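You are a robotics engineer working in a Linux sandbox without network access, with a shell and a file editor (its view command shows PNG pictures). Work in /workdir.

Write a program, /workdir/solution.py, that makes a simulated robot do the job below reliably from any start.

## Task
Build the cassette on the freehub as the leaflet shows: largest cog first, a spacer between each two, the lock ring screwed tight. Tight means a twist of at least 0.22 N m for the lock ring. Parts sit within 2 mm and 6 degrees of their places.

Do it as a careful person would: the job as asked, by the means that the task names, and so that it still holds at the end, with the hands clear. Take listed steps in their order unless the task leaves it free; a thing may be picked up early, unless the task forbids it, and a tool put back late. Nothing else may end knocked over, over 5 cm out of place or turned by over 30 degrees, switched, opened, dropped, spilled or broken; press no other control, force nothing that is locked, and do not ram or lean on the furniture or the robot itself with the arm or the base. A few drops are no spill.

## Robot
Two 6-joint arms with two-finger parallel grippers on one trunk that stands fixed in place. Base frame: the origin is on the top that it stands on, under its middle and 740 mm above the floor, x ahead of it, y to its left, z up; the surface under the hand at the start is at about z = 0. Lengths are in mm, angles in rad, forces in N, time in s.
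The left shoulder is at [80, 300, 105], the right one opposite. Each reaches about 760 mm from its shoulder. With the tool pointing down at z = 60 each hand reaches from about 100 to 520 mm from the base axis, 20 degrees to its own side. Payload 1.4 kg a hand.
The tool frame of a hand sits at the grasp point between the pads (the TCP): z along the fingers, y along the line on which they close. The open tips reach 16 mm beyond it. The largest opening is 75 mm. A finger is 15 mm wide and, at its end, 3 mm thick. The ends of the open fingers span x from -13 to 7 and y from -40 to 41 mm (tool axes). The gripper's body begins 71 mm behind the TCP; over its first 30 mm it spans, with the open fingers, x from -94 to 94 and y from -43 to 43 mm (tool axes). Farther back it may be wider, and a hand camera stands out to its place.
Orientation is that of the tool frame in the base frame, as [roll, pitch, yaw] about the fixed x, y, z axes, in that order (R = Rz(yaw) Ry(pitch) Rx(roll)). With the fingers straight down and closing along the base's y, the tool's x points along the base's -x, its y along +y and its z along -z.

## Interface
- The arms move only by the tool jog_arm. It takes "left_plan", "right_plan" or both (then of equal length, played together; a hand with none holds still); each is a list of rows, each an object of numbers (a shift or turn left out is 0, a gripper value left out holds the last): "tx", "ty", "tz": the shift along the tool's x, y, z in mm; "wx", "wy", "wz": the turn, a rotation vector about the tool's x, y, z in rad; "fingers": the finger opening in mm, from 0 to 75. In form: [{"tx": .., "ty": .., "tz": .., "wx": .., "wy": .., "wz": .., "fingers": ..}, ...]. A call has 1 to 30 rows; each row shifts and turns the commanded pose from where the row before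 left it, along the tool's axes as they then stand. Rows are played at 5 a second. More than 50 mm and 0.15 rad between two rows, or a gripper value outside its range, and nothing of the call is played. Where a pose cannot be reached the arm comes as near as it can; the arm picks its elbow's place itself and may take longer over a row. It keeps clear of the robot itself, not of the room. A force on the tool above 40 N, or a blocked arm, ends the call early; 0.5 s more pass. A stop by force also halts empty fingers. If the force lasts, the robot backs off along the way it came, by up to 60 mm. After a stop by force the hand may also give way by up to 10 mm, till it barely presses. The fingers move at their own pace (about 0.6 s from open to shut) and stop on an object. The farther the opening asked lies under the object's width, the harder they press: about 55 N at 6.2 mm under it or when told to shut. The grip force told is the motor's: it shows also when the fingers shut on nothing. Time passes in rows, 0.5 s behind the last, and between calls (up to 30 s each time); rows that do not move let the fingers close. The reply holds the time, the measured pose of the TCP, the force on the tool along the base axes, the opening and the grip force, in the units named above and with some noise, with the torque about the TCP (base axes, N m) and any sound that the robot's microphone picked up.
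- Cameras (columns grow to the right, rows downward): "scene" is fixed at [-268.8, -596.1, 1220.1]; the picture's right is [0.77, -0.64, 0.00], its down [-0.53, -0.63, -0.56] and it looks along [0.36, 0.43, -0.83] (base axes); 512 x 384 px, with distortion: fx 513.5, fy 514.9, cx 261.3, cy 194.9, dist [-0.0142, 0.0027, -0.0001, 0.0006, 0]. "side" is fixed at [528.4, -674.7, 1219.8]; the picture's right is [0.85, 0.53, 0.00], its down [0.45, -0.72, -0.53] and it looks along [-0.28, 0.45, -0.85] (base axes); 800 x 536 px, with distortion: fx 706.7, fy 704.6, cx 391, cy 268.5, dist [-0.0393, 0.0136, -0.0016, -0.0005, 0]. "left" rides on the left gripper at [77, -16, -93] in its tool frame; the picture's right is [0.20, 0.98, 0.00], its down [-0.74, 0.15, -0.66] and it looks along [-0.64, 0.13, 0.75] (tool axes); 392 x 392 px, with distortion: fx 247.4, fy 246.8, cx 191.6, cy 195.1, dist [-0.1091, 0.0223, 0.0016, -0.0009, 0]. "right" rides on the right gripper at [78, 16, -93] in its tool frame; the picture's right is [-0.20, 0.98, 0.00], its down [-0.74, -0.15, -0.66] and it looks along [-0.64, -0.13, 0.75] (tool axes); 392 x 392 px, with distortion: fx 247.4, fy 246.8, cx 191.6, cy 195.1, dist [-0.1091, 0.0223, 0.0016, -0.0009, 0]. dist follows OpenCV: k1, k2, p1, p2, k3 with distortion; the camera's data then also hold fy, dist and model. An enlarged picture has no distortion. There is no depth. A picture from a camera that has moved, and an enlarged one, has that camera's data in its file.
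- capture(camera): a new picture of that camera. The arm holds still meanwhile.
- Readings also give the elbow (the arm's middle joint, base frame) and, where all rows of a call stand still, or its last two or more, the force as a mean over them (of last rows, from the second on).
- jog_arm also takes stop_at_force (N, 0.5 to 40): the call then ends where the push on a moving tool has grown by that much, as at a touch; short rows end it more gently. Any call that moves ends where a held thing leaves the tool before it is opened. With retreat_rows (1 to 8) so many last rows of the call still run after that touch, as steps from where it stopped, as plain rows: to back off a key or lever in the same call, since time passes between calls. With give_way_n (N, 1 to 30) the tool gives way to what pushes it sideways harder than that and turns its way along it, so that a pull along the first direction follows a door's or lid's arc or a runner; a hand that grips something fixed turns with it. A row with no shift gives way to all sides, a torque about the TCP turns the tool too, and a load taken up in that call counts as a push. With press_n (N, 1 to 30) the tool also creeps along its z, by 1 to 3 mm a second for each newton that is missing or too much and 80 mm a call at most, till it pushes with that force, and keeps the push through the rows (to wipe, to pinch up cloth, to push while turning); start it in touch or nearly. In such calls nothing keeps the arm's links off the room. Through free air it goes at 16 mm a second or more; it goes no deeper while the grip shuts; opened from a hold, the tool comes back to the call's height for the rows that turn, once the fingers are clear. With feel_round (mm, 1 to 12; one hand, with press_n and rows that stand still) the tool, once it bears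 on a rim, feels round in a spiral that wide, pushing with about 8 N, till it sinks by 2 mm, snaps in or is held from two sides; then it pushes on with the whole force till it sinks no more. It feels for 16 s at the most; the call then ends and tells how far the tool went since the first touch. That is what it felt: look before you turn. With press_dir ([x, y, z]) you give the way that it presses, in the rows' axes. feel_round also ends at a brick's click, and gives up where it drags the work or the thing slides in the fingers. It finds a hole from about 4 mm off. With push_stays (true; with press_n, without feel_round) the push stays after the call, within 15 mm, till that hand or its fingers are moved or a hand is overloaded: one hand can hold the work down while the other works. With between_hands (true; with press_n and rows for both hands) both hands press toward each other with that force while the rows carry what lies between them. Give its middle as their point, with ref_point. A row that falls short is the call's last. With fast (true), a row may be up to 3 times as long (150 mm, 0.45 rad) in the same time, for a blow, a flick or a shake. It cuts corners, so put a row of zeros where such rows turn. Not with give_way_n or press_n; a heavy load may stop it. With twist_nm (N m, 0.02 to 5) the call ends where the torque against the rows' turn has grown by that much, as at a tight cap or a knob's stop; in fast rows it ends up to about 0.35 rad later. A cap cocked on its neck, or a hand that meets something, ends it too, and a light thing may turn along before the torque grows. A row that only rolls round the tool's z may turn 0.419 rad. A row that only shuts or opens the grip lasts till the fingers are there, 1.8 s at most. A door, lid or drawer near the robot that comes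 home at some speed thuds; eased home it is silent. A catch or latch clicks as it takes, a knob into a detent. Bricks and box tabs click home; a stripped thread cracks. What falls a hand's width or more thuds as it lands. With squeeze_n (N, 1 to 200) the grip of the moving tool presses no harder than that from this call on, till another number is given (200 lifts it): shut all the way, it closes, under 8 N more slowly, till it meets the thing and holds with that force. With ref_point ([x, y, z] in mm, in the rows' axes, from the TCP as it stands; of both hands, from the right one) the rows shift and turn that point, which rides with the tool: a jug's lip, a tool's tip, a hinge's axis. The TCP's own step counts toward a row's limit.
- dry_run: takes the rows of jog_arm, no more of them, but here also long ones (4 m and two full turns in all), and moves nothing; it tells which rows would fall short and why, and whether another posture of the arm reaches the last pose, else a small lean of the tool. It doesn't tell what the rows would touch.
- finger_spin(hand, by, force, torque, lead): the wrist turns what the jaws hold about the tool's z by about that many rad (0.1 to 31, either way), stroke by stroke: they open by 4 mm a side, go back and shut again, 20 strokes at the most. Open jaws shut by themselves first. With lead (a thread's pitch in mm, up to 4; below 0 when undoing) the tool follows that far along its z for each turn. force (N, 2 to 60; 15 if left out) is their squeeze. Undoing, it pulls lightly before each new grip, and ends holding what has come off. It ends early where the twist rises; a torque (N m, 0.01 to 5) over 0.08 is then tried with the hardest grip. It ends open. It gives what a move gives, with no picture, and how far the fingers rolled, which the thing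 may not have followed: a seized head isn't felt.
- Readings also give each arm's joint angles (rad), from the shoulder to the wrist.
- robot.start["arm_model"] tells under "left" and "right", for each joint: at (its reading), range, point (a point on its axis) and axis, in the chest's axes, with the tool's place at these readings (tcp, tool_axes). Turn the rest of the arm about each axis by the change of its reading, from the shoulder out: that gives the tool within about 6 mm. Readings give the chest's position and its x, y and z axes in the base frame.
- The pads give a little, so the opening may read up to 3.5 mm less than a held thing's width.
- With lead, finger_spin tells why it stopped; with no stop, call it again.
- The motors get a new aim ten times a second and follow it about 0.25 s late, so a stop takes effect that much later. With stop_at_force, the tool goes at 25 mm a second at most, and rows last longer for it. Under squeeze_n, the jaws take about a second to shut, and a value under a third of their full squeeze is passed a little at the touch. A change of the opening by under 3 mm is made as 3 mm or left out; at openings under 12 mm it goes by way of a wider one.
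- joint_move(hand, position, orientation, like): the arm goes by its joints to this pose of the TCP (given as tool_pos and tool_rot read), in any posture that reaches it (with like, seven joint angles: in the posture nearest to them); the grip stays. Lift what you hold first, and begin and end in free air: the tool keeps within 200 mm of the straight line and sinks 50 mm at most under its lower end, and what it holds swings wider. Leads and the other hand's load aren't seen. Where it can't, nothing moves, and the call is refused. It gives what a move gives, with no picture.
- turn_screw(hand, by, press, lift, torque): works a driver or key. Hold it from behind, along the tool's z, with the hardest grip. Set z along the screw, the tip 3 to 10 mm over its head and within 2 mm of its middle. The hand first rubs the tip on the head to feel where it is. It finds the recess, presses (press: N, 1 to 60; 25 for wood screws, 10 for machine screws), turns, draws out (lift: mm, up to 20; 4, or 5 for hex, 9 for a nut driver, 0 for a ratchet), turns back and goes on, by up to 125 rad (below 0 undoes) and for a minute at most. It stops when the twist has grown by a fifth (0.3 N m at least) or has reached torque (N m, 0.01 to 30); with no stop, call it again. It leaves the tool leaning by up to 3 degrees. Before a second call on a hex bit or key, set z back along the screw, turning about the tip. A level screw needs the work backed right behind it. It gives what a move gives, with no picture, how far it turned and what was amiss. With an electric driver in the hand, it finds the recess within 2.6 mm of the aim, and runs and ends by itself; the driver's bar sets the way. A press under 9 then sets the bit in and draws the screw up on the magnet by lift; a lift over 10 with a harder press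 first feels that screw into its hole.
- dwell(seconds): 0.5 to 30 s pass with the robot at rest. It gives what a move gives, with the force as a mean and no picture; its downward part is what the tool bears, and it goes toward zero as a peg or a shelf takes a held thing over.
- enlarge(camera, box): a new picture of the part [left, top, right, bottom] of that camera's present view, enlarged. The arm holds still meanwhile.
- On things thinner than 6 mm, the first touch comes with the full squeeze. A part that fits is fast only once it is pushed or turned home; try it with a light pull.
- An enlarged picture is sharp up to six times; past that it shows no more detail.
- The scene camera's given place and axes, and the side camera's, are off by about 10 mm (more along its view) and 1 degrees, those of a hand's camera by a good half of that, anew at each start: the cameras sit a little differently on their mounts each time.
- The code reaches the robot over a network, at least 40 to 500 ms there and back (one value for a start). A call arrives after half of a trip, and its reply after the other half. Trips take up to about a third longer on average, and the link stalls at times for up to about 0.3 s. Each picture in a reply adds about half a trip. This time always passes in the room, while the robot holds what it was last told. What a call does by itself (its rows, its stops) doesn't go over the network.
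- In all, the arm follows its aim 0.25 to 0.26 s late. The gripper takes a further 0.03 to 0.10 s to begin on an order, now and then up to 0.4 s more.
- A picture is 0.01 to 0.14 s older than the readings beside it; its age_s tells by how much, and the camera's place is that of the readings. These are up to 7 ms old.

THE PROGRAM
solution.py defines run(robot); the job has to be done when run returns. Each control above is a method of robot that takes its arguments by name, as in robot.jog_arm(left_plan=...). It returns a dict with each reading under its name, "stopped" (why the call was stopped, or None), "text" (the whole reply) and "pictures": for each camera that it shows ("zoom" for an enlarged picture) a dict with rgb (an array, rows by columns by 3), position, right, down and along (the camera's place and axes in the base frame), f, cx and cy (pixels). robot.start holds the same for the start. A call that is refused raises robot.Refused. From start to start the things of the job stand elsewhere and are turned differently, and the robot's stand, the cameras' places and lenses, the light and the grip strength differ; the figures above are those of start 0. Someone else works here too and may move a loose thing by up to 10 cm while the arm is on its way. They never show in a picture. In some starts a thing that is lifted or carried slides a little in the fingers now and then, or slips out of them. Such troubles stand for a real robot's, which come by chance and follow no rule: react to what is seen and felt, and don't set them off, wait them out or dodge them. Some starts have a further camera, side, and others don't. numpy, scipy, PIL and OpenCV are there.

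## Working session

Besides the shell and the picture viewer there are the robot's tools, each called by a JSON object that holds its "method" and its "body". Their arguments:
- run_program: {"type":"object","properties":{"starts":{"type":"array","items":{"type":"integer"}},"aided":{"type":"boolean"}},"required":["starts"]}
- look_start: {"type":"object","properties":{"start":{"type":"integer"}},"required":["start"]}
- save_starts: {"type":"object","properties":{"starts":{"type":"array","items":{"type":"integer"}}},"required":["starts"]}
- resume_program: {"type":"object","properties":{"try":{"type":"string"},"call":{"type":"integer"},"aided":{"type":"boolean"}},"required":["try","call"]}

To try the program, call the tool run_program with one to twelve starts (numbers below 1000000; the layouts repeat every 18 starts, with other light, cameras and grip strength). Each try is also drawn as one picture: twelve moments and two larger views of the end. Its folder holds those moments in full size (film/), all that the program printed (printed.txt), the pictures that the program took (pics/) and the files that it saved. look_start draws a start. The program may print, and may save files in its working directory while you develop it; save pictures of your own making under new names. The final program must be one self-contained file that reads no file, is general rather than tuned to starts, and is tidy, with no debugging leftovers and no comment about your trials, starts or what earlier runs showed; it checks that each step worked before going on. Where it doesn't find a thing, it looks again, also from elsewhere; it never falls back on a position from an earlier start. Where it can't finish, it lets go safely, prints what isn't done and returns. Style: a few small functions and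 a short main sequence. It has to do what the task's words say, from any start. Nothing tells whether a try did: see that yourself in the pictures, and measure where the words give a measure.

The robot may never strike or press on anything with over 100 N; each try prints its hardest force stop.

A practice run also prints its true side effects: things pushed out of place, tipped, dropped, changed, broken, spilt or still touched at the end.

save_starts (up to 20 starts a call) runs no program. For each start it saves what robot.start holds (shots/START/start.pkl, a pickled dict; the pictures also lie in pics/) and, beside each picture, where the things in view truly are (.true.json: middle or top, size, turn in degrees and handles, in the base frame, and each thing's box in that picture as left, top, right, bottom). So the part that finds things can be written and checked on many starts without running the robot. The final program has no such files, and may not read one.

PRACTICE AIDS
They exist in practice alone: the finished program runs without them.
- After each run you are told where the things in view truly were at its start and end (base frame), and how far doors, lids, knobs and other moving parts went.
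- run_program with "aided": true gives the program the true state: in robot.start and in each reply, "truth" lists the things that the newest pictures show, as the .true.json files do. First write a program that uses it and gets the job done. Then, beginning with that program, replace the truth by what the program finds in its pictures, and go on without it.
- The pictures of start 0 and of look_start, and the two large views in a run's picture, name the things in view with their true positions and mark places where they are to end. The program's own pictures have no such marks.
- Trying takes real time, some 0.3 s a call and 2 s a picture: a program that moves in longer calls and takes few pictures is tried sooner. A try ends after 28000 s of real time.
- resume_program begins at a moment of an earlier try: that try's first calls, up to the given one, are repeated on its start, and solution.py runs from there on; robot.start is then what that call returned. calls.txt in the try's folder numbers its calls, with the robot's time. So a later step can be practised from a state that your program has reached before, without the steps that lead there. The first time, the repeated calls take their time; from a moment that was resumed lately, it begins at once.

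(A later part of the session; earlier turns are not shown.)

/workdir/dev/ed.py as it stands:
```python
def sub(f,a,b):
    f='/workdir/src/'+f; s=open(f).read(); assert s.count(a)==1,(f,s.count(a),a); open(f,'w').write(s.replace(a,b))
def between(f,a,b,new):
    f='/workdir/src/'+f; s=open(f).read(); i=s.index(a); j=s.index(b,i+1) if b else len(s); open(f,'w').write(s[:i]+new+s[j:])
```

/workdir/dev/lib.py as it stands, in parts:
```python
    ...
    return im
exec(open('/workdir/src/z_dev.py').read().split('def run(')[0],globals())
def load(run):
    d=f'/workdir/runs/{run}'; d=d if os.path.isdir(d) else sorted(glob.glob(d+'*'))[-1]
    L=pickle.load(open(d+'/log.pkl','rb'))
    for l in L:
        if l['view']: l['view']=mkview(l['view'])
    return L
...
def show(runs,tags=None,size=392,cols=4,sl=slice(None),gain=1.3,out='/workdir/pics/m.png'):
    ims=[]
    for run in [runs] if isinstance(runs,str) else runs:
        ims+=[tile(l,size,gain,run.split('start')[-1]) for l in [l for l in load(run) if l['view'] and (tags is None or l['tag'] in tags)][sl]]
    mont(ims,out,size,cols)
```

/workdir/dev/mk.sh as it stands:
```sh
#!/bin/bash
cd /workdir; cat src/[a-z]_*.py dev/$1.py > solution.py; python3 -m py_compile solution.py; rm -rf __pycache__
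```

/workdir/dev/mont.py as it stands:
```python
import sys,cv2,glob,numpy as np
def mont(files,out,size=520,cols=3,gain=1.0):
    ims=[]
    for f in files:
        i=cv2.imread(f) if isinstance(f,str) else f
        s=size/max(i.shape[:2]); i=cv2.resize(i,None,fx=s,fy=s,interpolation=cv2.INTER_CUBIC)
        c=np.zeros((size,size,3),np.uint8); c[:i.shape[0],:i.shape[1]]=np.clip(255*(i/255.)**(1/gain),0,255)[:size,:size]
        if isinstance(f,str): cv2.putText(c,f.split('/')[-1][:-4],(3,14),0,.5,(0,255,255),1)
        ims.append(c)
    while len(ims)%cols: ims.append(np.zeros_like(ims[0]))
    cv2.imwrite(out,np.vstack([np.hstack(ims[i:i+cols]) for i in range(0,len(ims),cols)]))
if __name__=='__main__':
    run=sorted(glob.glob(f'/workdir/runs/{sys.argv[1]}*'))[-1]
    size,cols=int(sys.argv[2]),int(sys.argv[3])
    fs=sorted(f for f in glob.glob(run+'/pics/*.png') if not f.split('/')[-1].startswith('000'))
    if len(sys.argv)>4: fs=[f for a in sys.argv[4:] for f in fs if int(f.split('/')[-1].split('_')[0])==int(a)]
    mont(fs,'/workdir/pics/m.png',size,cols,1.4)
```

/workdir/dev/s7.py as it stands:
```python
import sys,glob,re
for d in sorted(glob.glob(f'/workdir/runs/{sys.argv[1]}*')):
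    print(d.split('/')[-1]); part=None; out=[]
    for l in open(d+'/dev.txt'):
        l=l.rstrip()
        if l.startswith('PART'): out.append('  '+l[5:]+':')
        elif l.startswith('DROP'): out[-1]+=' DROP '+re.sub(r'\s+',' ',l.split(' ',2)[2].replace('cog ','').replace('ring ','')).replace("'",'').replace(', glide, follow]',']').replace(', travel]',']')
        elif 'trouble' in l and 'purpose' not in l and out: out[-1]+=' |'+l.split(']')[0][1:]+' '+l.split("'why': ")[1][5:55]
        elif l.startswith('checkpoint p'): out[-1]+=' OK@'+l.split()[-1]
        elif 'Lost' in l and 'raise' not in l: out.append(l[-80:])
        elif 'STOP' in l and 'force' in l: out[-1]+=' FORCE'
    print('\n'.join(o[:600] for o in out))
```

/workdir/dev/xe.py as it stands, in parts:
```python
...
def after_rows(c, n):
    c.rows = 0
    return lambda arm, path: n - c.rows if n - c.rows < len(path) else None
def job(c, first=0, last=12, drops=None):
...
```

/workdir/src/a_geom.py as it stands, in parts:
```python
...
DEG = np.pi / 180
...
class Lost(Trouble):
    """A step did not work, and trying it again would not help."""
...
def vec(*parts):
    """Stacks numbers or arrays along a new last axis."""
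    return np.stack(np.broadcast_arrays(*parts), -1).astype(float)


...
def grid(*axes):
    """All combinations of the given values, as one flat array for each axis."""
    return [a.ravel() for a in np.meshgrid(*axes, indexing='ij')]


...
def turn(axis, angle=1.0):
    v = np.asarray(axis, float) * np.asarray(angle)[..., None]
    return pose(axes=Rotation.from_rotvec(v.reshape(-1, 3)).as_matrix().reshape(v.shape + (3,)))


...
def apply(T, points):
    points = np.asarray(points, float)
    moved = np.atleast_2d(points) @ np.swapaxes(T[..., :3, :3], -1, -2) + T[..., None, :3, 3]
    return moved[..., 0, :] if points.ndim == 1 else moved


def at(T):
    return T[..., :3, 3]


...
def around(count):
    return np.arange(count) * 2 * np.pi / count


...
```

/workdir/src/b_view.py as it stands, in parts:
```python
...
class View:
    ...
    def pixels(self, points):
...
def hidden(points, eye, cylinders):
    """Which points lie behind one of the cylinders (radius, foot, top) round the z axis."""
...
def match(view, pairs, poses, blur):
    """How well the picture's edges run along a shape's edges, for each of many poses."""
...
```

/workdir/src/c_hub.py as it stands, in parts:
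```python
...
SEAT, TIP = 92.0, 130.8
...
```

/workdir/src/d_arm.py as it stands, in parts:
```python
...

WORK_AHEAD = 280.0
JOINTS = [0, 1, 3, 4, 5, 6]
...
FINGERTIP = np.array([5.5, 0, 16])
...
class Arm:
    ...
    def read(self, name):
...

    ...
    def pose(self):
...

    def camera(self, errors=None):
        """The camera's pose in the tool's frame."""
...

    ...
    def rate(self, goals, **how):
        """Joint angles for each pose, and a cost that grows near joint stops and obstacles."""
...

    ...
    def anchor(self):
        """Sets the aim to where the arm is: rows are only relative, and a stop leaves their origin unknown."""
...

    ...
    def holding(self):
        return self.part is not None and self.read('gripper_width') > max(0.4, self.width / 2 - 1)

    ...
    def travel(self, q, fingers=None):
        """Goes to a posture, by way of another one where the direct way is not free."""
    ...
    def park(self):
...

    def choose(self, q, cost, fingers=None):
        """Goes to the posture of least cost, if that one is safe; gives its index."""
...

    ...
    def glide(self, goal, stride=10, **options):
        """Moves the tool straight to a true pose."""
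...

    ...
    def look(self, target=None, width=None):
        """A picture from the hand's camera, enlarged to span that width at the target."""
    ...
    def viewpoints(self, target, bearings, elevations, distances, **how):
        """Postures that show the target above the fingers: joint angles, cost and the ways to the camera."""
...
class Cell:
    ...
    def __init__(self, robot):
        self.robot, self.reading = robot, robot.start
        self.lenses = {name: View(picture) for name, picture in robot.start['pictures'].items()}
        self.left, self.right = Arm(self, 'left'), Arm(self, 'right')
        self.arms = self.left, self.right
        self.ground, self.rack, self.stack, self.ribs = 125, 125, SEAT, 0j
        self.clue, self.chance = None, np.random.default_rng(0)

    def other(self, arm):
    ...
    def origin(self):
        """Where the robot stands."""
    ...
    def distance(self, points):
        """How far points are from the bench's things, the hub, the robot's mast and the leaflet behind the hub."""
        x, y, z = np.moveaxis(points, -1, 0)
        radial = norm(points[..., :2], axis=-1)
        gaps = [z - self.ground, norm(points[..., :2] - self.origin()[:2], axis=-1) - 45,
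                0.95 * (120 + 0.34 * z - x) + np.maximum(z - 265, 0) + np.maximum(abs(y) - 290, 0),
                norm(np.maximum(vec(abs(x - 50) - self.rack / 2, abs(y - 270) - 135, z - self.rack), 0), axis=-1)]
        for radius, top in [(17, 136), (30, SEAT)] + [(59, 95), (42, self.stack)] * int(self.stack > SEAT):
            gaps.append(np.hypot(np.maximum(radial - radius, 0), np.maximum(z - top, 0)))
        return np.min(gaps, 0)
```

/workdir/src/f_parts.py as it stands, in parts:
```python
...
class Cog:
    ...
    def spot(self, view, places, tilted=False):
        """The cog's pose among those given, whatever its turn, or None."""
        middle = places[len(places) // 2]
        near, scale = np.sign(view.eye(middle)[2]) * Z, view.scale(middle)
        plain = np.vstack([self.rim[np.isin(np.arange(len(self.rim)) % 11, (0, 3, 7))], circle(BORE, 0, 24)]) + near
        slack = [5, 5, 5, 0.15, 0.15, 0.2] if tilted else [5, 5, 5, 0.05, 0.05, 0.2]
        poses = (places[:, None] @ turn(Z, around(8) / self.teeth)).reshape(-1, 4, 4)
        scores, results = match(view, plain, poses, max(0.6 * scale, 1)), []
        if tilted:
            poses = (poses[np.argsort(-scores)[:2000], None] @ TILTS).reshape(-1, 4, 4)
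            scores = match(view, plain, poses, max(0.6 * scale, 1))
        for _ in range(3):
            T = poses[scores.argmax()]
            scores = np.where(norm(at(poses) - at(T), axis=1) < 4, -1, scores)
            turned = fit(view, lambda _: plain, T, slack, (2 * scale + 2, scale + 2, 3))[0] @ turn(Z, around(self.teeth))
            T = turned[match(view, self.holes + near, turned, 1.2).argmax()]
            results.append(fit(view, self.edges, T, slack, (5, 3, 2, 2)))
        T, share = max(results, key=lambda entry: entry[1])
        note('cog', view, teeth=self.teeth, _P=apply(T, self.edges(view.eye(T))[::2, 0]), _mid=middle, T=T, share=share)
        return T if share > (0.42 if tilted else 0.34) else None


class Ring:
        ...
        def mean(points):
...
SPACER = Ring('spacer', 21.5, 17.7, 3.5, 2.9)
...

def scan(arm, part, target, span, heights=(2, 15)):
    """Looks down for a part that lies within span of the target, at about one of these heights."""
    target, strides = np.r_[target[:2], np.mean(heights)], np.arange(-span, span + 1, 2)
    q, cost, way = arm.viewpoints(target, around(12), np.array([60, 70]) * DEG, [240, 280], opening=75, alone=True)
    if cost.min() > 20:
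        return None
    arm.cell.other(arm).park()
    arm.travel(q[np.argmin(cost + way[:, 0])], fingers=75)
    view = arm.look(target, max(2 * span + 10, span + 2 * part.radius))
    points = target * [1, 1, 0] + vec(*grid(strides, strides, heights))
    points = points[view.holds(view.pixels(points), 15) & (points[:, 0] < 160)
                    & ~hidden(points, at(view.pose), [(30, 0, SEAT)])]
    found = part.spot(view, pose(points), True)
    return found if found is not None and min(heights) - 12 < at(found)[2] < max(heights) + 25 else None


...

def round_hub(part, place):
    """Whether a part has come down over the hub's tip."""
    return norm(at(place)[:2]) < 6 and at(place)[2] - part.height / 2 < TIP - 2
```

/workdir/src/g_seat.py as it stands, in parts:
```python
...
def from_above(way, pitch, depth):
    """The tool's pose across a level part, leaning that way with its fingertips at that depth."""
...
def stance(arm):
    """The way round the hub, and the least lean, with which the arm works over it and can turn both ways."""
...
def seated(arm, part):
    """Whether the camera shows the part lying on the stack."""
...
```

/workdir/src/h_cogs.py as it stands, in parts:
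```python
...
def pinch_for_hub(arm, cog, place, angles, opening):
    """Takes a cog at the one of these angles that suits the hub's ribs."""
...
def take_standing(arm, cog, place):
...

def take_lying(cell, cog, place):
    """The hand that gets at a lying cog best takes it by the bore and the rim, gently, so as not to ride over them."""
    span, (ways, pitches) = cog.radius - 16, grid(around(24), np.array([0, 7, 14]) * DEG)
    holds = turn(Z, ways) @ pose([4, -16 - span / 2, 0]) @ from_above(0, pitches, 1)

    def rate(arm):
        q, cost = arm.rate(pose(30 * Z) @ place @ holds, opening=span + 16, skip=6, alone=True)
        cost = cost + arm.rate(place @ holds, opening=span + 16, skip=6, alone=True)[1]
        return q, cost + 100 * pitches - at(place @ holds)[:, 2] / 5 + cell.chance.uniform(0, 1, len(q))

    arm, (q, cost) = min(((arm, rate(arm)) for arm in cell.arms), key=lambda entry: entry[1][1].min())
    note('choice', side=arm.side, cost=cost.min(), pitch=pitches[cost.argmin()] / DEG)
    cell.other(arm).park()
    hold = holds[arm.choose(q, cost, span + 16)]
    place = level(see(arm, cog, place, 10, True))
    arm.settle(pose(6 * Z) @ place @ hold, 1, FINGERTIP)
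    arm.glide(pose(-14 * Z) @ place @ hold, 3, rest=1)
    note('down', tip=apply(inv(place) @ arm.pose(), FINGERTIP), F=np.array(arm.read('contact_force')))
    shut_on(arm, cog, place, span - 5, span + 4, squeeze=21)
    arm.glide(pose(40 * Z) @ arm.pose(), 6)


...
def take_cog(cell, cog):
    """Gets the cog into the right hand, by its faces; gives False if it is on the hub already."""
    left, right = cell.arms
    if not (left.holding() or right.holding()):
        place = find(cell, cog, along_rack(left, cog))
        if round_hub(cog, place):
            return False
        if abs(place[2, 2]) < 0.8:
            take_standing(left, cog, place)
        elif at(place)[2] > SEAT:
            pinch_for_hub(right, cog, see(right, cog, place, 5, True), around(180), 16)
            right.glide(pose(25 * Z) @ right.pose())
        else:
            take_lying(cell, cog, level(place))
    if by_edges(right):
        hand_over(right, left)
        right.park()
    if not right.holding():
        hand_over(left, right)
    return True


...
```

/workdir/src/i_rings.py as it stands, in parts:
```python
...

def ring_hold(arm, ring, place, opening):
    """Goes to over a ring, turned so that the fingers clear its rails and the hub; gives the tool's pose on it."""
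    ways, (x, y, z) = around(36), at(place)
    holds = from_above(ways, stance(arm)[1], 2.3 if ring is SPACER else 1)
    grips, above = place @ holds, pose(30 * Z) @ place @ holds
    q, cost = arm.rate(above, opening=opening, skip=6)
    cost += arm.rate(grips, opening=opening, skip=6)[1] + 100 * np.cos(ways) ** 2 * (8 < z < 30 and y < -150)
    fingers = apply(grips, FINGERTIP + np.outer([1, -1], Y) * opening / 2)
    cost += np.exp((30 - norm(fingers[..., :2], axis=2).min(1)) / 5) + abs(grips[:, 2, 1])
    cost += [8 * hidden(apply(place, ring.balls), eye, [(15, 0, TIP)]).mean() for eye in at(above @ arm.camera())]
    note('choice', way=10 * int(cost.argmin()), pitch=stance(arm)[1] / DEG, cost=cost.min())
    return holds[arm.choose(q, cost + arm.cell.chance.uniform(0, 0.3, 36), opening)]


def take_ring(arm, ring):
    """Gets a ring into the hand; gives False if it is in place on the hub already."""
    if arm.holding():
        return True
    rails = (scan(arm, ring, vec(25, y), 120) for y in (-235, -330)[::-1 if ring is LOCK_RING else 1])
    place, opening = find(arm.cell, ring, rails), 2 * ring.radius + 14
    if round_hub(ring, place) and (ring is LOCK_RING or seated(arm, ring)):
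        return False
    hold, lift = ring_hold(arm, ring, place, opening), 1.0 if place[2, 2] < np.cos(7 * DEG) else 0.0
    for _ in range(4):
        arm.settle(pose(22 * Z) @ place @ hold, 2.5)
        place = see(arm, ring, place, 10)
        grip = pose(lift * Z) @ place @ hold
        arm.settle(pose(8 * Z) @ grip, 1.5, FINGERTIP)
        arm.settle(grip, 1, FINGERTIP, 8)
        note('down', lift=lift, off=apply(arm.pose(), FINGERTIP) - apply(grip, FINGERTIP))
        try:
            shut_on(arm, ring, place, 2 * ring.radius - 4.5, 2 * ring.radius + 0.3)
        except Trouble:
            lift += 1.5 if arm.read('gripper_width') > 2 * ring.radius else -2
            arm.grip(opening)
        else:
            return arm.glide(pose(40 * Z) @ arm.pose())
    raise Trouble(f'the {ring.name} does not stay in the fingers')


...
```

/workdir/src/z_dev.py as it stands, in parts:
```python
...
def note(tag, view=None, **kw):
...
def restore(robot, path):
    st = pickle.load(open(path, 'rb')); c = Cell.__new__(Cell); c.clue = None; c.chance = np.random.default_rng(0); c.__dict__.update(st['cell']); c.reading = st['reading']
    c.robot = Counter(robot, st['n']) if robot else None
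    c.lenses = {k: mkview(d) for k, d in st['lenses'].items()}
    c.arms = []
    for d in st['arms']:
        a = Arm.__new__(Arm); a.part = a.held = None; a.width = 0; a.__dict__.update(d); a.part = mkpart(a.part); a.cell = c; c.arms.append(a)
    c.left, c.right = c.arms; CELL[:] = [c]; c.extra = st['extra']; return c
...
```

View /workdir/pics/m.png

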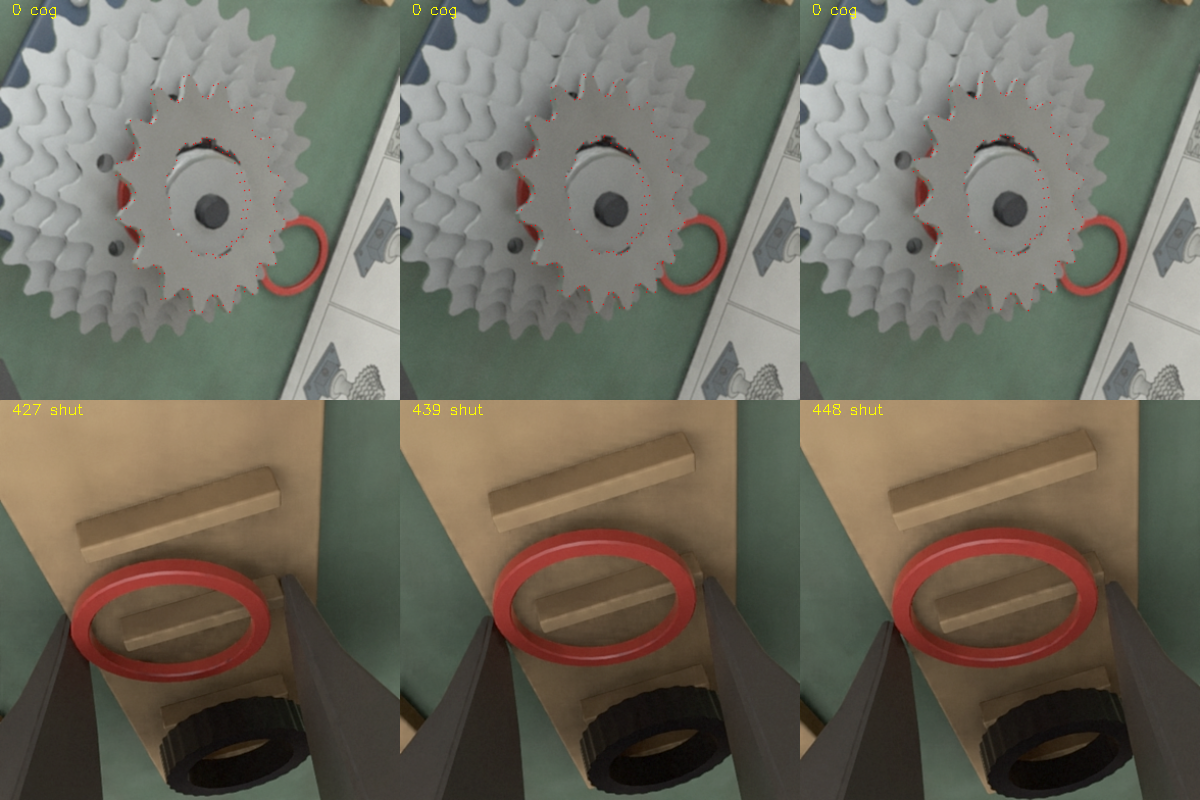

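```bash
cd /workdir; cat > dev/t31.py <<'E'
import glob,re,numpy as np,ast
first=[];second=[];miss=[];other=[];tries=[]
for f in glob.glob('/workdir/runs/02[67]*/dev.txt')+glob.glob('/workdir/runs/031*/dev.txt'):
    prev=None;k=0
    for l in open(f):
        m=re.match(r'\[(\d+)\] (\w+) (\{.*\})',l)
        if not m: continue
        d=ast.literal_eval(m[3])
        if m[2]=='down' and 'lift' in d: k+=1
        if m[2]=='above' and k: tries.append(k); k=0
        if m[2]!='cog': prev=None; continue
        T=d['T']; slot={18:145,24:193,16:245,28:293,14:345,21:393}[d['teeth']]
        if T[2]<80 and T[1]>100:
            if abs(T[1]-slot)<12 and abs(T[0]-50)<12: (second if prev=='ok' else first).append(d['share']); prev='ok'
            else: miss.append(d['share']); prev=None
        elif T[2]>120: other.append(d['share'])
for n,a in (('first',first),('second',second),('miss',miss),('held',other)): print(n,len(a),np.sort(a)[:12],np.sort(a)[-8:])
print(np.bincount(tries))
E
python3 dev/t31.py
```

```text
first 114 [0.18 0.47 0.5  0.53 0.54 0.54 0.55 0.55 0.55 0.57 0.57 0.58] [0.76 0.76 0.76 0.77 0.78 0.78 0.78 0.79]
second 113 [0.56 0.58 0.59 0.6  0.6  0.61 0.62 0.62 0.63 0.63 0.63 0.64] [0.79 0.79 0.79 0.79 0.79 0.8  0.8  0.81]
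miss 108 [0.07 0.09 0.11 0.11 0.12 0.12 0.12 0.13 0.13 0.14 0.14 0.14] [0.32 0.33 0.33 0.33 0.33 0.34 0.35 0.36]
held 340 [0.19 0.28 0.36 0.41 0.41 0.42 0.47 0.49 0.5  0.53 0.54 0.54] [0.84 0.84 0.84 0.84 0.84 0.85 0.85 0.86]
[ 0 65  6  1]
```

```bash
cd /workdir; python3 - <<'E'
exec(open('dev/ed.py').read())
sub('d_arm.py',"max(0.4, self.width / 2 - 1)","max(0.4, self.width - 6)")
sub('d_arm.py',"0.95 * (120 + 0.34 * z - x)","0.95 * (self.leaflet + 0.34 * z - x)")
sub('d_arm.py',"self.ground, self.rack, self.stack, self.ribs = 125, 125, SEAT, 0j","self.ground, self.rack, self.leaflet, self.stack, self.ribs = 125, 125, LEAFLET, SEAT, 0j")
sub('d_arm.py',"WORK_AHEAD = 280.0","WORK_AHEAD, LEAFLET = 280.0, 120.0")
sub('z_dev.py','c.clue = None;','c.clue = None; c.leaflet = LEAFLET;')
sub('f_parts.py',"return T if share > (0.42 if tilted else 0.34) else None","return T if share > (0.34 if at(middle)[2] > TIP + 5 else 0.42) else None")
between('f_parts.py','def scan','def round_hub','''def lattice(middle, span, stride, heights):
    strides = np.arange(-span, span + 1, stride)
    return pose(vec(*grid(middle[0] + strides, middle[1] + strides, heights)))


def scan(arm, part, places):
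    """Looks down on these poses; gives the part's pose if it lies at about one of them."""
    low, high = at(places).min(0), at(places).max(0)
    target, width = (low + high) / 2, (high - low).max()
    q, cost, way = arm.viewpoints(target, around(12), np.array([60, 70]) * DEG, [240, 280], opening=75, alone=True)
    if cost.min() > 20:
        return None
    arm.cell.other(arm).park()
    arm.travel(q[np.argmin(cost + way[:, 0] + arm.cell.chance.uniform(0, 0.3, len(q)))], fingers=75)
    view = arm.look(target, max(width + 10, 2 * part.radius + 50))
    found = part.spot(view, places[view.holds(view.pixels(at(places)), 15) & (at(places)[:, 0] < 200)
                                   & ~hidden(at(places), at(view.pose), [(30, 0, SEAT)])], True)
    return found if found is not None and low[2] - 12 < at(found)[2] < high[2] + 25 else None


def scan_bench(arm, part, spot):
    return scan(arm, part, lattice(spot, 120, 2, [2, 15]))


def scan_hub(arm, part):
    """Looks for a part that has come down on the hub: hanging on it, lying on the stack or seated."""
    stack, tilts = arm.cell.stack, np.linspace(-0.45, 0.45, 7)
    hanging = lattice(Z, 9, 3, np.arange(stack + 2, TIP + 5, 3))[:, None] @ turn(vec(*grid(tilts, tilts), 0))
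    found = scan(arm, part, np.vstack([hanging.reshape(-1, 4, 4), lattice(Z, 50, 2, [stack + 2])]))
    return pose(stack * Z) if found is None and seated(arm, part) else found


def search(cell, part, usual):
    """Looks for a part: where it was last seen or held, where it usually is, then ever farther over the bench."""
    def arm_for(spot):
        return cell.left if isinstance(part, Cog) and spot[1] > cell.origin()[1] else cell.right

    start = vec(50, 270 if isinstance(part, Cog) else -270, 0) if cell.clue is None else cell.clue
    if norm(start[:2]) < 90:
        yield scan_hub(cell.right, part)
    if cell.clue is not None:
        yield scan_bench(arm_for(start), part, start)
    yield from usual
    spots = vec(*grid([-150, -30, 90], np.arange(-480, 481, 120)), 0)
    for spot in spots[np.argsort(norm(spots - start, axis=1))]:
        yield scan_bench(arm_for(spot), part, spot)
    yield scan_hub(cell.right, part)


def find(cell, part, usual):
    """The pose of a part. One that lies far back shows that the leaflet stands farther back still."""
    cell.leaflet = LEAFLET
    for place in search(cell, part, usual):
        if place is not None:
            cell.clue, cell.leaflet = at(place), max(LEAFLET, at(place)[0] + part.radius + 5)
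            return place
    raise Lost(f'the {part.name} is nowhere to be seen')


''')
sub('i_rings.py',"scan(arm, ring, vec(25, y), 120)","scan_bench(arm, ring, vec(25, y))")
sub('i_rings.py',"for _ in range(4):","for _ in range(6):")
between('i_rings.py','def ring_hold','def take_ring','''def ring_hold(arm, ring, place, opening):
    """Goes to over a ring, turned so that the fingers clear its rails and the hub; gives the tool's pose on it."""
    (ways, leans), (_, y, z) = grid(around(36), np.array([0, 6, 12]) * DEG), at(place)
    holds = from_above(ways, stance(arm)[1] + leans, 2.3 if ring is SPACER else 1)
    grips, above = place @ holds, pose(30 * Z) @ place @ holds
    q, cost = arm.rate(above, opening=opening, skip=6)
    cost += arm.rate(grips, opening=opening, skip=6)[1] + 30 * leans + abs(grips[:, 2, 1])
    cost += 100 * np.cos(ways) ** 2 * (9 < z < 30 and y < -150)
    fingers = apply(grips, FINGERTIP + np.outer([1, -1], Y) * opening / 2)
    cost += np.exp((30 - norm(fingers[..., :2], axis=2).min(1)) / 5)
    cost += [8 * hidden(apply(place, ring.balls), eye, [(15, 0, TIP)]).mean() for eye in at(above @ arm.camera())]
    note('choice', way=ways[cost.argmin()] / DEG, pitch=(stance(arm)[1] + leans[cost.argmin()]) / DEG, cost=cost.min())
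    return holds[arm.choose(q, cost + arm.cell.chance.uniform(0, 0.3, len(q)), opening)]


''')
E
cat dev/xd.py > dev/xe.py; cat >> dev/xe.py <<'E'
def experiment(robot):
    c=restore(robot,'/workdir/runs/031_start3/cp_p8.pkl'); c.robot.n=581; c.reading=robot.start; c.right.anchor(); c.left.anchor(); c.clue=vec(0,0,150)
    job(c,8,12,lambda i,part: after_rows(c,{8:1000,9:1000,10:80,11:28}[i]))
E
dev/mk.sh xe; sed -n 576,584p runs/031_start3/calls.txt
```

```text
576 1101.9 s jog_arm
577 1103.3 s jog_arm
578 1104.2 s joint_move
579 1105.5 s jog_arm
580 1106.7 s jog_arm
581 1111.7 s jog_arm
582 1117.5 s jog_arm
583 1123.2 s jog_arm
584 1123.4 s enlarge
```

{"method": "resume_program", "body": {"try": "031_start3", "call": 581}}

```text
start 3: the program ran to its end; ended at 1510 s after 142 calls; force stops 0; side effects: none; picture: runs/032_start3/film.png
truly, at the start (base frame, mm): twenty-eight tooth cog middle [340.0, 393.0, 65.0], turned 90.0 degrees; cog spacer middle [276.0, -102.0, 17.0], turned -90.0 degrees; twenty-four tooth cog middle [340.0, 293.0, 57.0], turned 90.0 degrees; cog spacer middle [274.0, -184.0, 14.0], turned -90.0 degrees; twenty-one tooth cog middle [340.0, 493.0, 50.0], turned 90.0 degrees; cog spacer middle [270.0, -250.0, 17.0], turned -90.0 degrees; eighteen tooth cog middle [339.0, 245.0, 44.0], turned 0.0 degrees; cog spacer middle [360.0, -100.0, 17.0], turned -90.0 degrees; sixteen tooth cog middle [339.0, 345.0, 40.0], turned 0.0 degrees; cog spacer middle [363.0, -164.0, 14.0], turned -89.0 degrees; fourteen tooth cog middle [338.0, 445.0, 36.0], turned 0.0 degrees; lock ring middle [360.0, -250.0, 20.0], turned -90.0 degrees; leaflet middle [559.0, 82.0, 133.0], turned -74.0 degrees; enamel mug middle [630.0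, -480.0, 40.0], turned -76.0 degrees
truly, at the end (base frame, mm): twenty-eight tooth cog middle [290.0, 100.0, 93.0], turned -10.0 degrees; cog spacer middle [290.0, 100.0, 107.0], turned -139.0 degrees; twenty-four tooth cog middle [289.0, 99.0, 99.0], turned -170.0 degrees; cog spacer middle [290.0, 100.0, 112.0], turned -13.0 degrees; twenty-one tooth cog middle [289.0, 99.0, 104.0], turned -170.0 degrees; cog spacer middle [290.0, 100.0, 101.0], turned -119.0 degrees; eighteen tooth cog middle [289.0, 100.0, 110.0], turned -171.0 degrees; cog spacer middle [427.0, 105.0, 2.0], turned -36.0 degrees; sixteen tooth cog middle [290.0, 99.0, 126.0], turned -173.0 degrees; cog spacer middle [290.0, 100.0, 96.0], turned 54.0 degrees; fourteen tooth cog middle [338.0, 445.0, 36.0], turned 0.0 degrees; lock ring middle [360.0, -250.0, 20.0], turned -90.0 degrees; leaflet middle [559.0, 82.0, 133.0], turned -74.0 degrees
the 16T cog does not sit on the stack; trying again
the 16T cog does not sit on the stack; trying again
the 16T cog does not sit on the stack; trying again
the 16T cog does not sit on the stack; trying again
the 16T cog does not sit on the stack; trying again
the 16T cog does not sit on the stack; trying again
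the 16T cog does not sit on the stack; trying again
the 16T cog does not sit on the stack; trying again
the 16T cog does not sit on the stack; trying again
the 16T cog does not sit on the stack; trying again
FAILED Lost('it went wrong too many times')
```

```bash
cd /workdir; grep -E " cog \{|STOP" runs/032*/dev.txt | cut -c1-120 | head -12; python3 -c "
import sys; sys.path.insert(0,'dev')
exec(open('dev/lib.py').read())
show('032',tags=['seated'],size=300,cols=5,sl=slice(0,10))
"
```

```text
[585] cog {'teeth': 16, 'T': [-1.2, -4.8, 127.6, 3.7, 39.9, -167.8], 'share': 0.51}
[600] cog {'teeth': 16, 'T': [-2.2, -0.5, 127.4, 13.9, 31.0, -166.7], 'share': 0.72}
[615] cog {'teeth': 16, 'T': [-2.1, -1.5, 127.5, 13.8, 30.2, -167.5], 'share': 0.69}
[630] cog {'teeth': 16, 'T': [-1.8, 0.0, 126.8, 14.1, 30.3, -167.3], 'share': 0.72}
[642] cog {'teeth': 16, 'T': [-1.4, -0.3, 126.2, 18.0, -13.7, 31.8], 'share': 0.61}
[656] cog {'teeth': 16, 'T': [-2.0, -0.2, 127.4, 16.5, -13.1, 31.5], 'share': 0.61}
[673] cog {'teeth': 16, 'T': [-1.5, -0.2, 126.4, 13.4, 30.8, -167.2], 'share': 0.55}
[687] cog {'teeth': 16, 'T': [-1.7, -0.1, 126.3, 13.7, 30.6, -167.2], 'share': 0.69}
[701] cog {'teeth': 16, 'T': [-1.7, -0.5, 126.6, 14.2, 31.0, -166.5], 'share': 0.7}
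[716] cog {'teeth': 16, 'T': [-2.4, -0.4, 127.6, 14.2, 29.6, -167.6], 'share': 0.7}
```

View /workdir/pics/m.png

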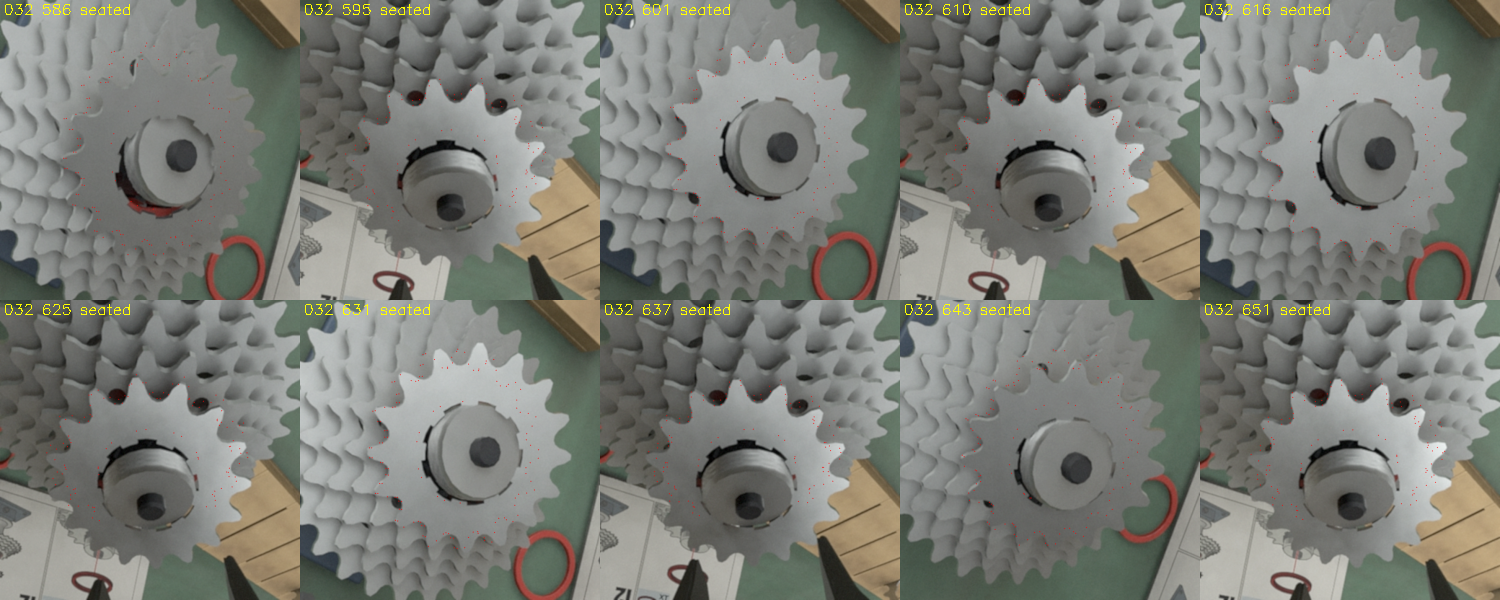

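```bash
cd /workdir; python3 - <<'E'
exec(open('dev/ed.py').read())
sub('f_parts.py',"""    return norm(at(place)[:2]) < 6 and at(place)[2] - part.height / 2 < TIP - 2
""","""    return norm(at(place)[:2]) < 6 and at(place)[2] + part.inner * norm(place[:2, 2]) - part.height / 2 < TIP - 2
""")
sub('h_cogs.py','''def take_lying(''','''def take_hanging(cell, cog, place):
    """The hand on its high side takes a cog that is caught on the hub, and lifts it off."""
    arm = cell.left if place[1, 2] < -0.1 else cell.right
    cell.other(arm).park()
    pinch_for_hub(arm, cog, place, around(180), 16)
    arm.glide(pose((160 - at(place)[2]) * Z) @ arm.pose(), 5)


def take_lying(''')
between('h_cogs.py','''        if round_hub(cog, place):''','''        else:
            take_lying''','''        if round_hub(cog, place) and at(place)[2] < cell.stack + 8:
            return False
        if at(place)[2] > SEAT:
            take_hanging(cell, cog, place)
        elif abs(place[2, 2]) < 0.8:
            take_standing(left, cog, place)
''')
E
dev/mk.sh xe; sed -n '/^def take_cog/,/^def watch_hub/p' src/h_cogs.py
```

```text
def take_cog(cell, cog):
    """Gets the cog into the right hand, by its faces; gives False if it is on the hub already."""
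    left, right = cell.arms
    if not (left.holding() or right.holding()):
        place = find(cell, cog, along_rack(left, cog))
        if round_hub(cog, place) and at(place)[2] < cell.stack + 8:
            return False
        if at(place)[2] > SEAT:
            take_hanging(cell, cog, place)
        elif abs(place[2, 2]) < 0.8:
            take_standing(left, cog, place)
        else:
            take_lying(cell, cog, level(place))
    if by_edges(right):
        hand_over(right, left)
        right.park()
    if not right.holding():
        hand_over(left, right)
    return True


def watch_hub(arm):
```

{"method": "resume_program", "body": {"try": "031_start3", "call": 581}}

```text
start 3: the program ran to its end; ended at 1911 s after 320 calls; force stops 0; side effects: none; picture: runs/033_start3/film.png
truly, at the start (base frame, mm): twenty-eight tooth cog middle [340.0, 393.0, 65.0], turned 90.0 degrees; cog spacer middle [276.0, -102.0, 17.0], turned -90.0 degrees; twenty-four tooth cog middle [340.0, 293.0, 57.0], turned 90.0 degrees; cog spacer middle [274.0, -184.0, 14.0], turned -90.0 degrees; twenty-one tooth cog middle [340.0, 493.0, 50.0], turned 90.0 degrees; cog spacer middle [270.0, -250.0, 17.0], turned -90.0 degrees; eighteen tooth cog middle [339.0, 245.0, 44.0], turned 0.0 degrees; cog spacer middle [360.0, -100.0, 17.0], turned -90.0 degrees; sixteen tooth cog middle [339.0, 345.0, 40.0], turned 0.0 degrees; cog spacer middle [363.0, -164.0, 14.0], turned -89.0 degrees; fourteen tooth cog middle [338.0, 445.0, 36.0], turned 0.0 degrees; lock ring middle [360.0, -250.0, 20.0], turned -90.0 degrees; leaflet middle [559.0, 82.0, 133.0], turned -74.0 degrees; enamel mug middle [630.0, -480.0, 40.0], turned -76.0 degrees
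truly, at the end (base frame, mm): twenty-eight tooth cog middle [290.0, 100.0, 93.0], turned -10.0 degrees; twenty-four tooth cog middle [289.0, 99.0, 99.0], turned -170.0 degrees; cog spacer middle [290.0, 100.0, 112.0], turned -14.0 degrees; twenty-one tooth cog middle [290.0, 100.0, 104.0], turned -170.0 degrees; eighteen tooth cog middle [289.0, 100.0, 110.0], turned -171.0 degrees; cog spacer middle [290.0, 100.0, 118.0], turned -45.0 degrees; sixteen tooth cog middle [290.0, 100.0, 115.0], turned 107.0 degrees; fourteen tooth cog middle [290.0, 100.0, 121.0], turned -168.0 degrees; lock ring middle [290.0, 100.0, 127.0], turned -144.0 degrees; leaflet middle [567.0, 85.0, 133.0], turned -75.0 degrees; enamel mug middle [630.0, -480.0, 40.0], turned -76.0 degrees
dropped on purpose; trying again
DONE 901 1910.6
```

```bash
cd /workdir; python3 dev/s7.py 033; awk '/PART 9/{f=1} /PART 10/{f=0} f' runs/033*/dev.txt | cut -c1-130; awk '/PART 11/{f=1} f' runs/033*/dev.txt | cut -c1-170 | head -20; python3 -c "
import sys; sys.path.insert(0,'dev')
exec(open('dev/lib.py').read())
L=load('033'); last=None
for l in L:
    t=[x['centre'] for x in (l.get('truth') or []) if x['name']=='leaflet']
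    if t and t!=last: print(l['n'],l['tag'],t); last=t
"
```

```text
033_start3
  8 16T cog: OK@623
  9 spacer: OK@686
  10 14T cog: OK@732
  11 lock ring: DROP right [ 3. 5. 152.] tilt 1 [bring_ring, settle] OK@900
PART 9 spacer
[626] ring {'T': [76.3, -354.9, 17.4, -1.3, 0.0, -0.0], 'score': -0.01, 'share': 0.69}
[629] ring {'T': [62.6, -349.6, 28.1, -2.2, -8.7, 0.8], 'score': -0.01, 'share': 0.77}
[631] ring {'T': [65.8, -346.8, 28.0, -5.2, -8.3, 0.4], 'score': -0.01, 'share': 0.67}
[633] ring {'T': [74.3, -351.1, 19.3, -0.5, 1.4, -0.0], 'score': -0.01, 'share': 0.74}
[635] ring {'T': [65.8, -350.8, 28.5, -1.3, -10.8, -0.2], 'score': -0.01, 'share': 0.69}
[637] ring {'T': [77.4, -350.4, 16.6, -0.6, 0.1, 0.0], 'score': -0.0, 'share': 0.79}
[639] ring {'T': [197.4, -103.8, 14.8, -8.0, 14.0, -0.6], 'score': 0.0, 'share': 0.41}
[641] ring {'T': [58.2, -168.1, 16.6, 10.4, -15.1, 1.1], 'score': 0.01, 'share': 0.41}
[643] ring {'T': [-34.8, -206.5, 17.3, -17.7, -8.8, -0.9], 'score': 0.01, 'share': 0.36}
[645] ring {'T': [54.5, -386.5, 2.7, -15.7, 15.8, 0.0], 'score': -0.01, 'share': 0.32}
[647] ring {'T': [-28.0, -279.8, 10.3, -28.0, -20.8, -0.9], 'score': 0.01, 'share': 0.36}
[649] ring {'T': [59.2, -359.6, 18.4, -3.3, 3.2, 0.0], 'score': -0.0, 'share': 0.49}
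[651] ring {'T': [-25.6, -5.5, 10.9, 7.2, -12.2, -0.4], 'score': -0.0, 'share': 0.48}
[653] ring {'T': [138.2, 4.9, -1.5, 0.3, 0.8, -0.0], 'score': 0.91, 'share': 0.9}
[653] choice {'way': 250.0, 'pitch': 30.0, 'cost': 34.33}
[657] ring {'T': [138.5, 8.2, -0.5, -0.5, 0.3, 0.0], 'score': 0.99, 'share': 0.88}
[668] down {'lift': 0.0, 'off': [0.45, 2.15, 0.62]}
[670] shut {'w': 41.2, 'name': 'spacer'}
[673] ring {'T': [13.7, 22.0, 156.1, 9.1, -4.2, -9.1], 'score': 0.96, 'share': 0.84}
[674] tip {'T': [2.0, 2.8, 69.7, 0.0, 0.0, -0.0], 'share': 0.63}
[676] ring {'T': [0.8, 1.2, 151.4, 8.7, -4.9, 0.2], 'score': 0.96, 'share': 0.87}
[679] above {'miss': 0.53, 'held': [5.9, 0.3, 15.6, 77.0, -132.4, -20.3]}
[683] sink {'name': 'spacer', 'place': [3.16, 3.99, 116.29], 'F': [-0.9, -2.6, -0.5]}
[686] tip {'T': [1.5, 1.4, 69.1, -0.0, 0.0, -0.0], 'share': 0.67}
[686] seated {'name': 'spacer', 'dz': -0.03, 'share': 0.89}
rows 34
checkpoint p10 686
PART 11 lock ring
[735] ring {'T': [73.2, -352.1, 15.2, -0.8, -1.2, 0.0], 'score': 0.67, 'share': 0.9}
[735] choice {'way': 270.0, 'pitch': 24.0, 'cost': 0.05}
[739] ring {'T': [69.5, -347.0, 18.8, -0.7, 0.2, -0.0], 'score': 0.55, 'share': 0.71}
[745] down {'lift': 0.0, 'off': [-0.38, 0.71, -0.09]}
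[747] shut {'w': 43.6, 'name': 'lock ring'}
[750] ring {'T': [10.9, 14.7, 162.8, 8.7, -2.7, -28.7], 'score': 0.73, 'share': 0.62}
[751] tip {'T': [1.4, 2.3, 69.6, -0.0, 0.0, -0.0], 'share': 0.61}
[753] ring {'T': [3.1, 5.2, 151.8, 0.6, -0.4, -0.1], 'score': 0.67, 'share': 0.62}
DROP lock ring right [  3.   5. 152.] tilt 1 ['bring_ring', 'settle', 'glide', 'follow']
[756] trouble {'why': 'dropped on purpose'}
[761] ring {'T': [0.5, 2.1, 129.9, 0.0, -0.3, 0.8], 'score': 0.73, 'share': 0.54}
[763] tip {'T': [0.5, 0.6, 70.2, 0.0, 0.0, -0.0], 'share': 0.53}
[776] stroke {'k': 0, 'w': 43.5, 'stops': 0, 'M': [-0.23, -0.05, 0.07], 'loc': [2.2, -0.1, 126.5, 0.0, -0.7, -99.3]}
[801] stroke {'k': 5, 'w': 43.5, 'stops': 0, 'M': [-0.08, -0.03, 0.01], 'loc': [1.7, -0.0, 125.5, -0.1, -0.5, -99.4]}
[826] stroke {'k': 10, 'w': 43.5, 'stops': 0, 'M': [-0.26, -0.05, 0.1], 'loc': [2.2, 0.0, 125.8, 0.5, -1.0, -98.9]}
[858] stroke {'k': 15, 'w': 43.5, 'stops': 0, 'M': [-0.34, -0.11, 0.06], 'loc': [2.3, -0.8, 128.1, 0.4, -1.0, -98.6]}
[886] stroke {'k': 20, 'w': 43.5, 'stops': 0, 'M': [-0.23, -0.05, 0.07], 'loc': [1.3, -0.7, 127.6, -0.7, -0.1, -98.7]}
[890] STOP jog_arm stopped in row 30 (right hand): the torque grew by the amount asked; the commanded pose is
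[891] stroke {'k': 21, 'w': 43.5, 'stops': 1, 'M': [0.03, 0.02, 0.02], 'loc': [1.5, -0.8, 127.3, -0.9, -0.1, -97.1]}
```

```bash
cd /workdir; python3 - <<'E'
exec(open('dev/ed.py').read())
sub('i_rings.py',"np.array([0, 6, 12]) * DEG), at(place)","np.array([0, 6, 12, 18]) * DEG), at(place)")
E
cat > dev/final.py <<'E'
import glob,re,ast,sys
s=''.join(open(f).read() for f in sorted(glob.glob('/workdir/src/[a-y]_*.py')))
s='\n'.join(l for l in s.split('\n') if not l.lstrip().startswith('note(')).rstrip()+'\n'
assert 'note(' not in s
t=ast.parse(s)
names=[n.id for n in ast.walk(t) if isinstance(n,ast.Name) and isinstance(n.ctx,ast.Load)]+[n.attr for n in ast.walk(t) if isinstance(n,ast.Attribute) and isinstance(n.ctx,ast.Load)]
for n in ast.walk(t):
    if isinstance(n,(ast.FunctionDef,ast.ClassDef)) and n.name not in names and n.name not in('run','__init__'): print('unused def',n.name)
    if isinstance(n,ast.FunctionDef):
        used={m.id for m in ast.walk(n) if isinstance(m,ast.Name) and isinstance(m.ctx,ast.Load)}
        made={m.id for m in ast.walk(n) if isinstance(m,ast.Name) and isinstance(m.ctx,ast.Store)}|{a.arg for a in n.args.args}
        if made-used-{'_','self'}: print('unused in',n.name,made-used-{'_','self'})
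for n in t.body:
    if isinstance(n,ast.Assign):
        for m in ast.walk(n.targets[0]):
            if isinstance(m,ast.Name) and m.id not in names: print('unused const',m.id)
print('lines',s.count('\n'),'longer than 120:',sum(len(l)>120 for l in s.split('\n')))
open('/workdir/solution.py','w').write(s)
E
python3 dev/final.py
```

```text
unused in learn_fingers {'cell'}
lines 1316 longer than 120: 8
```

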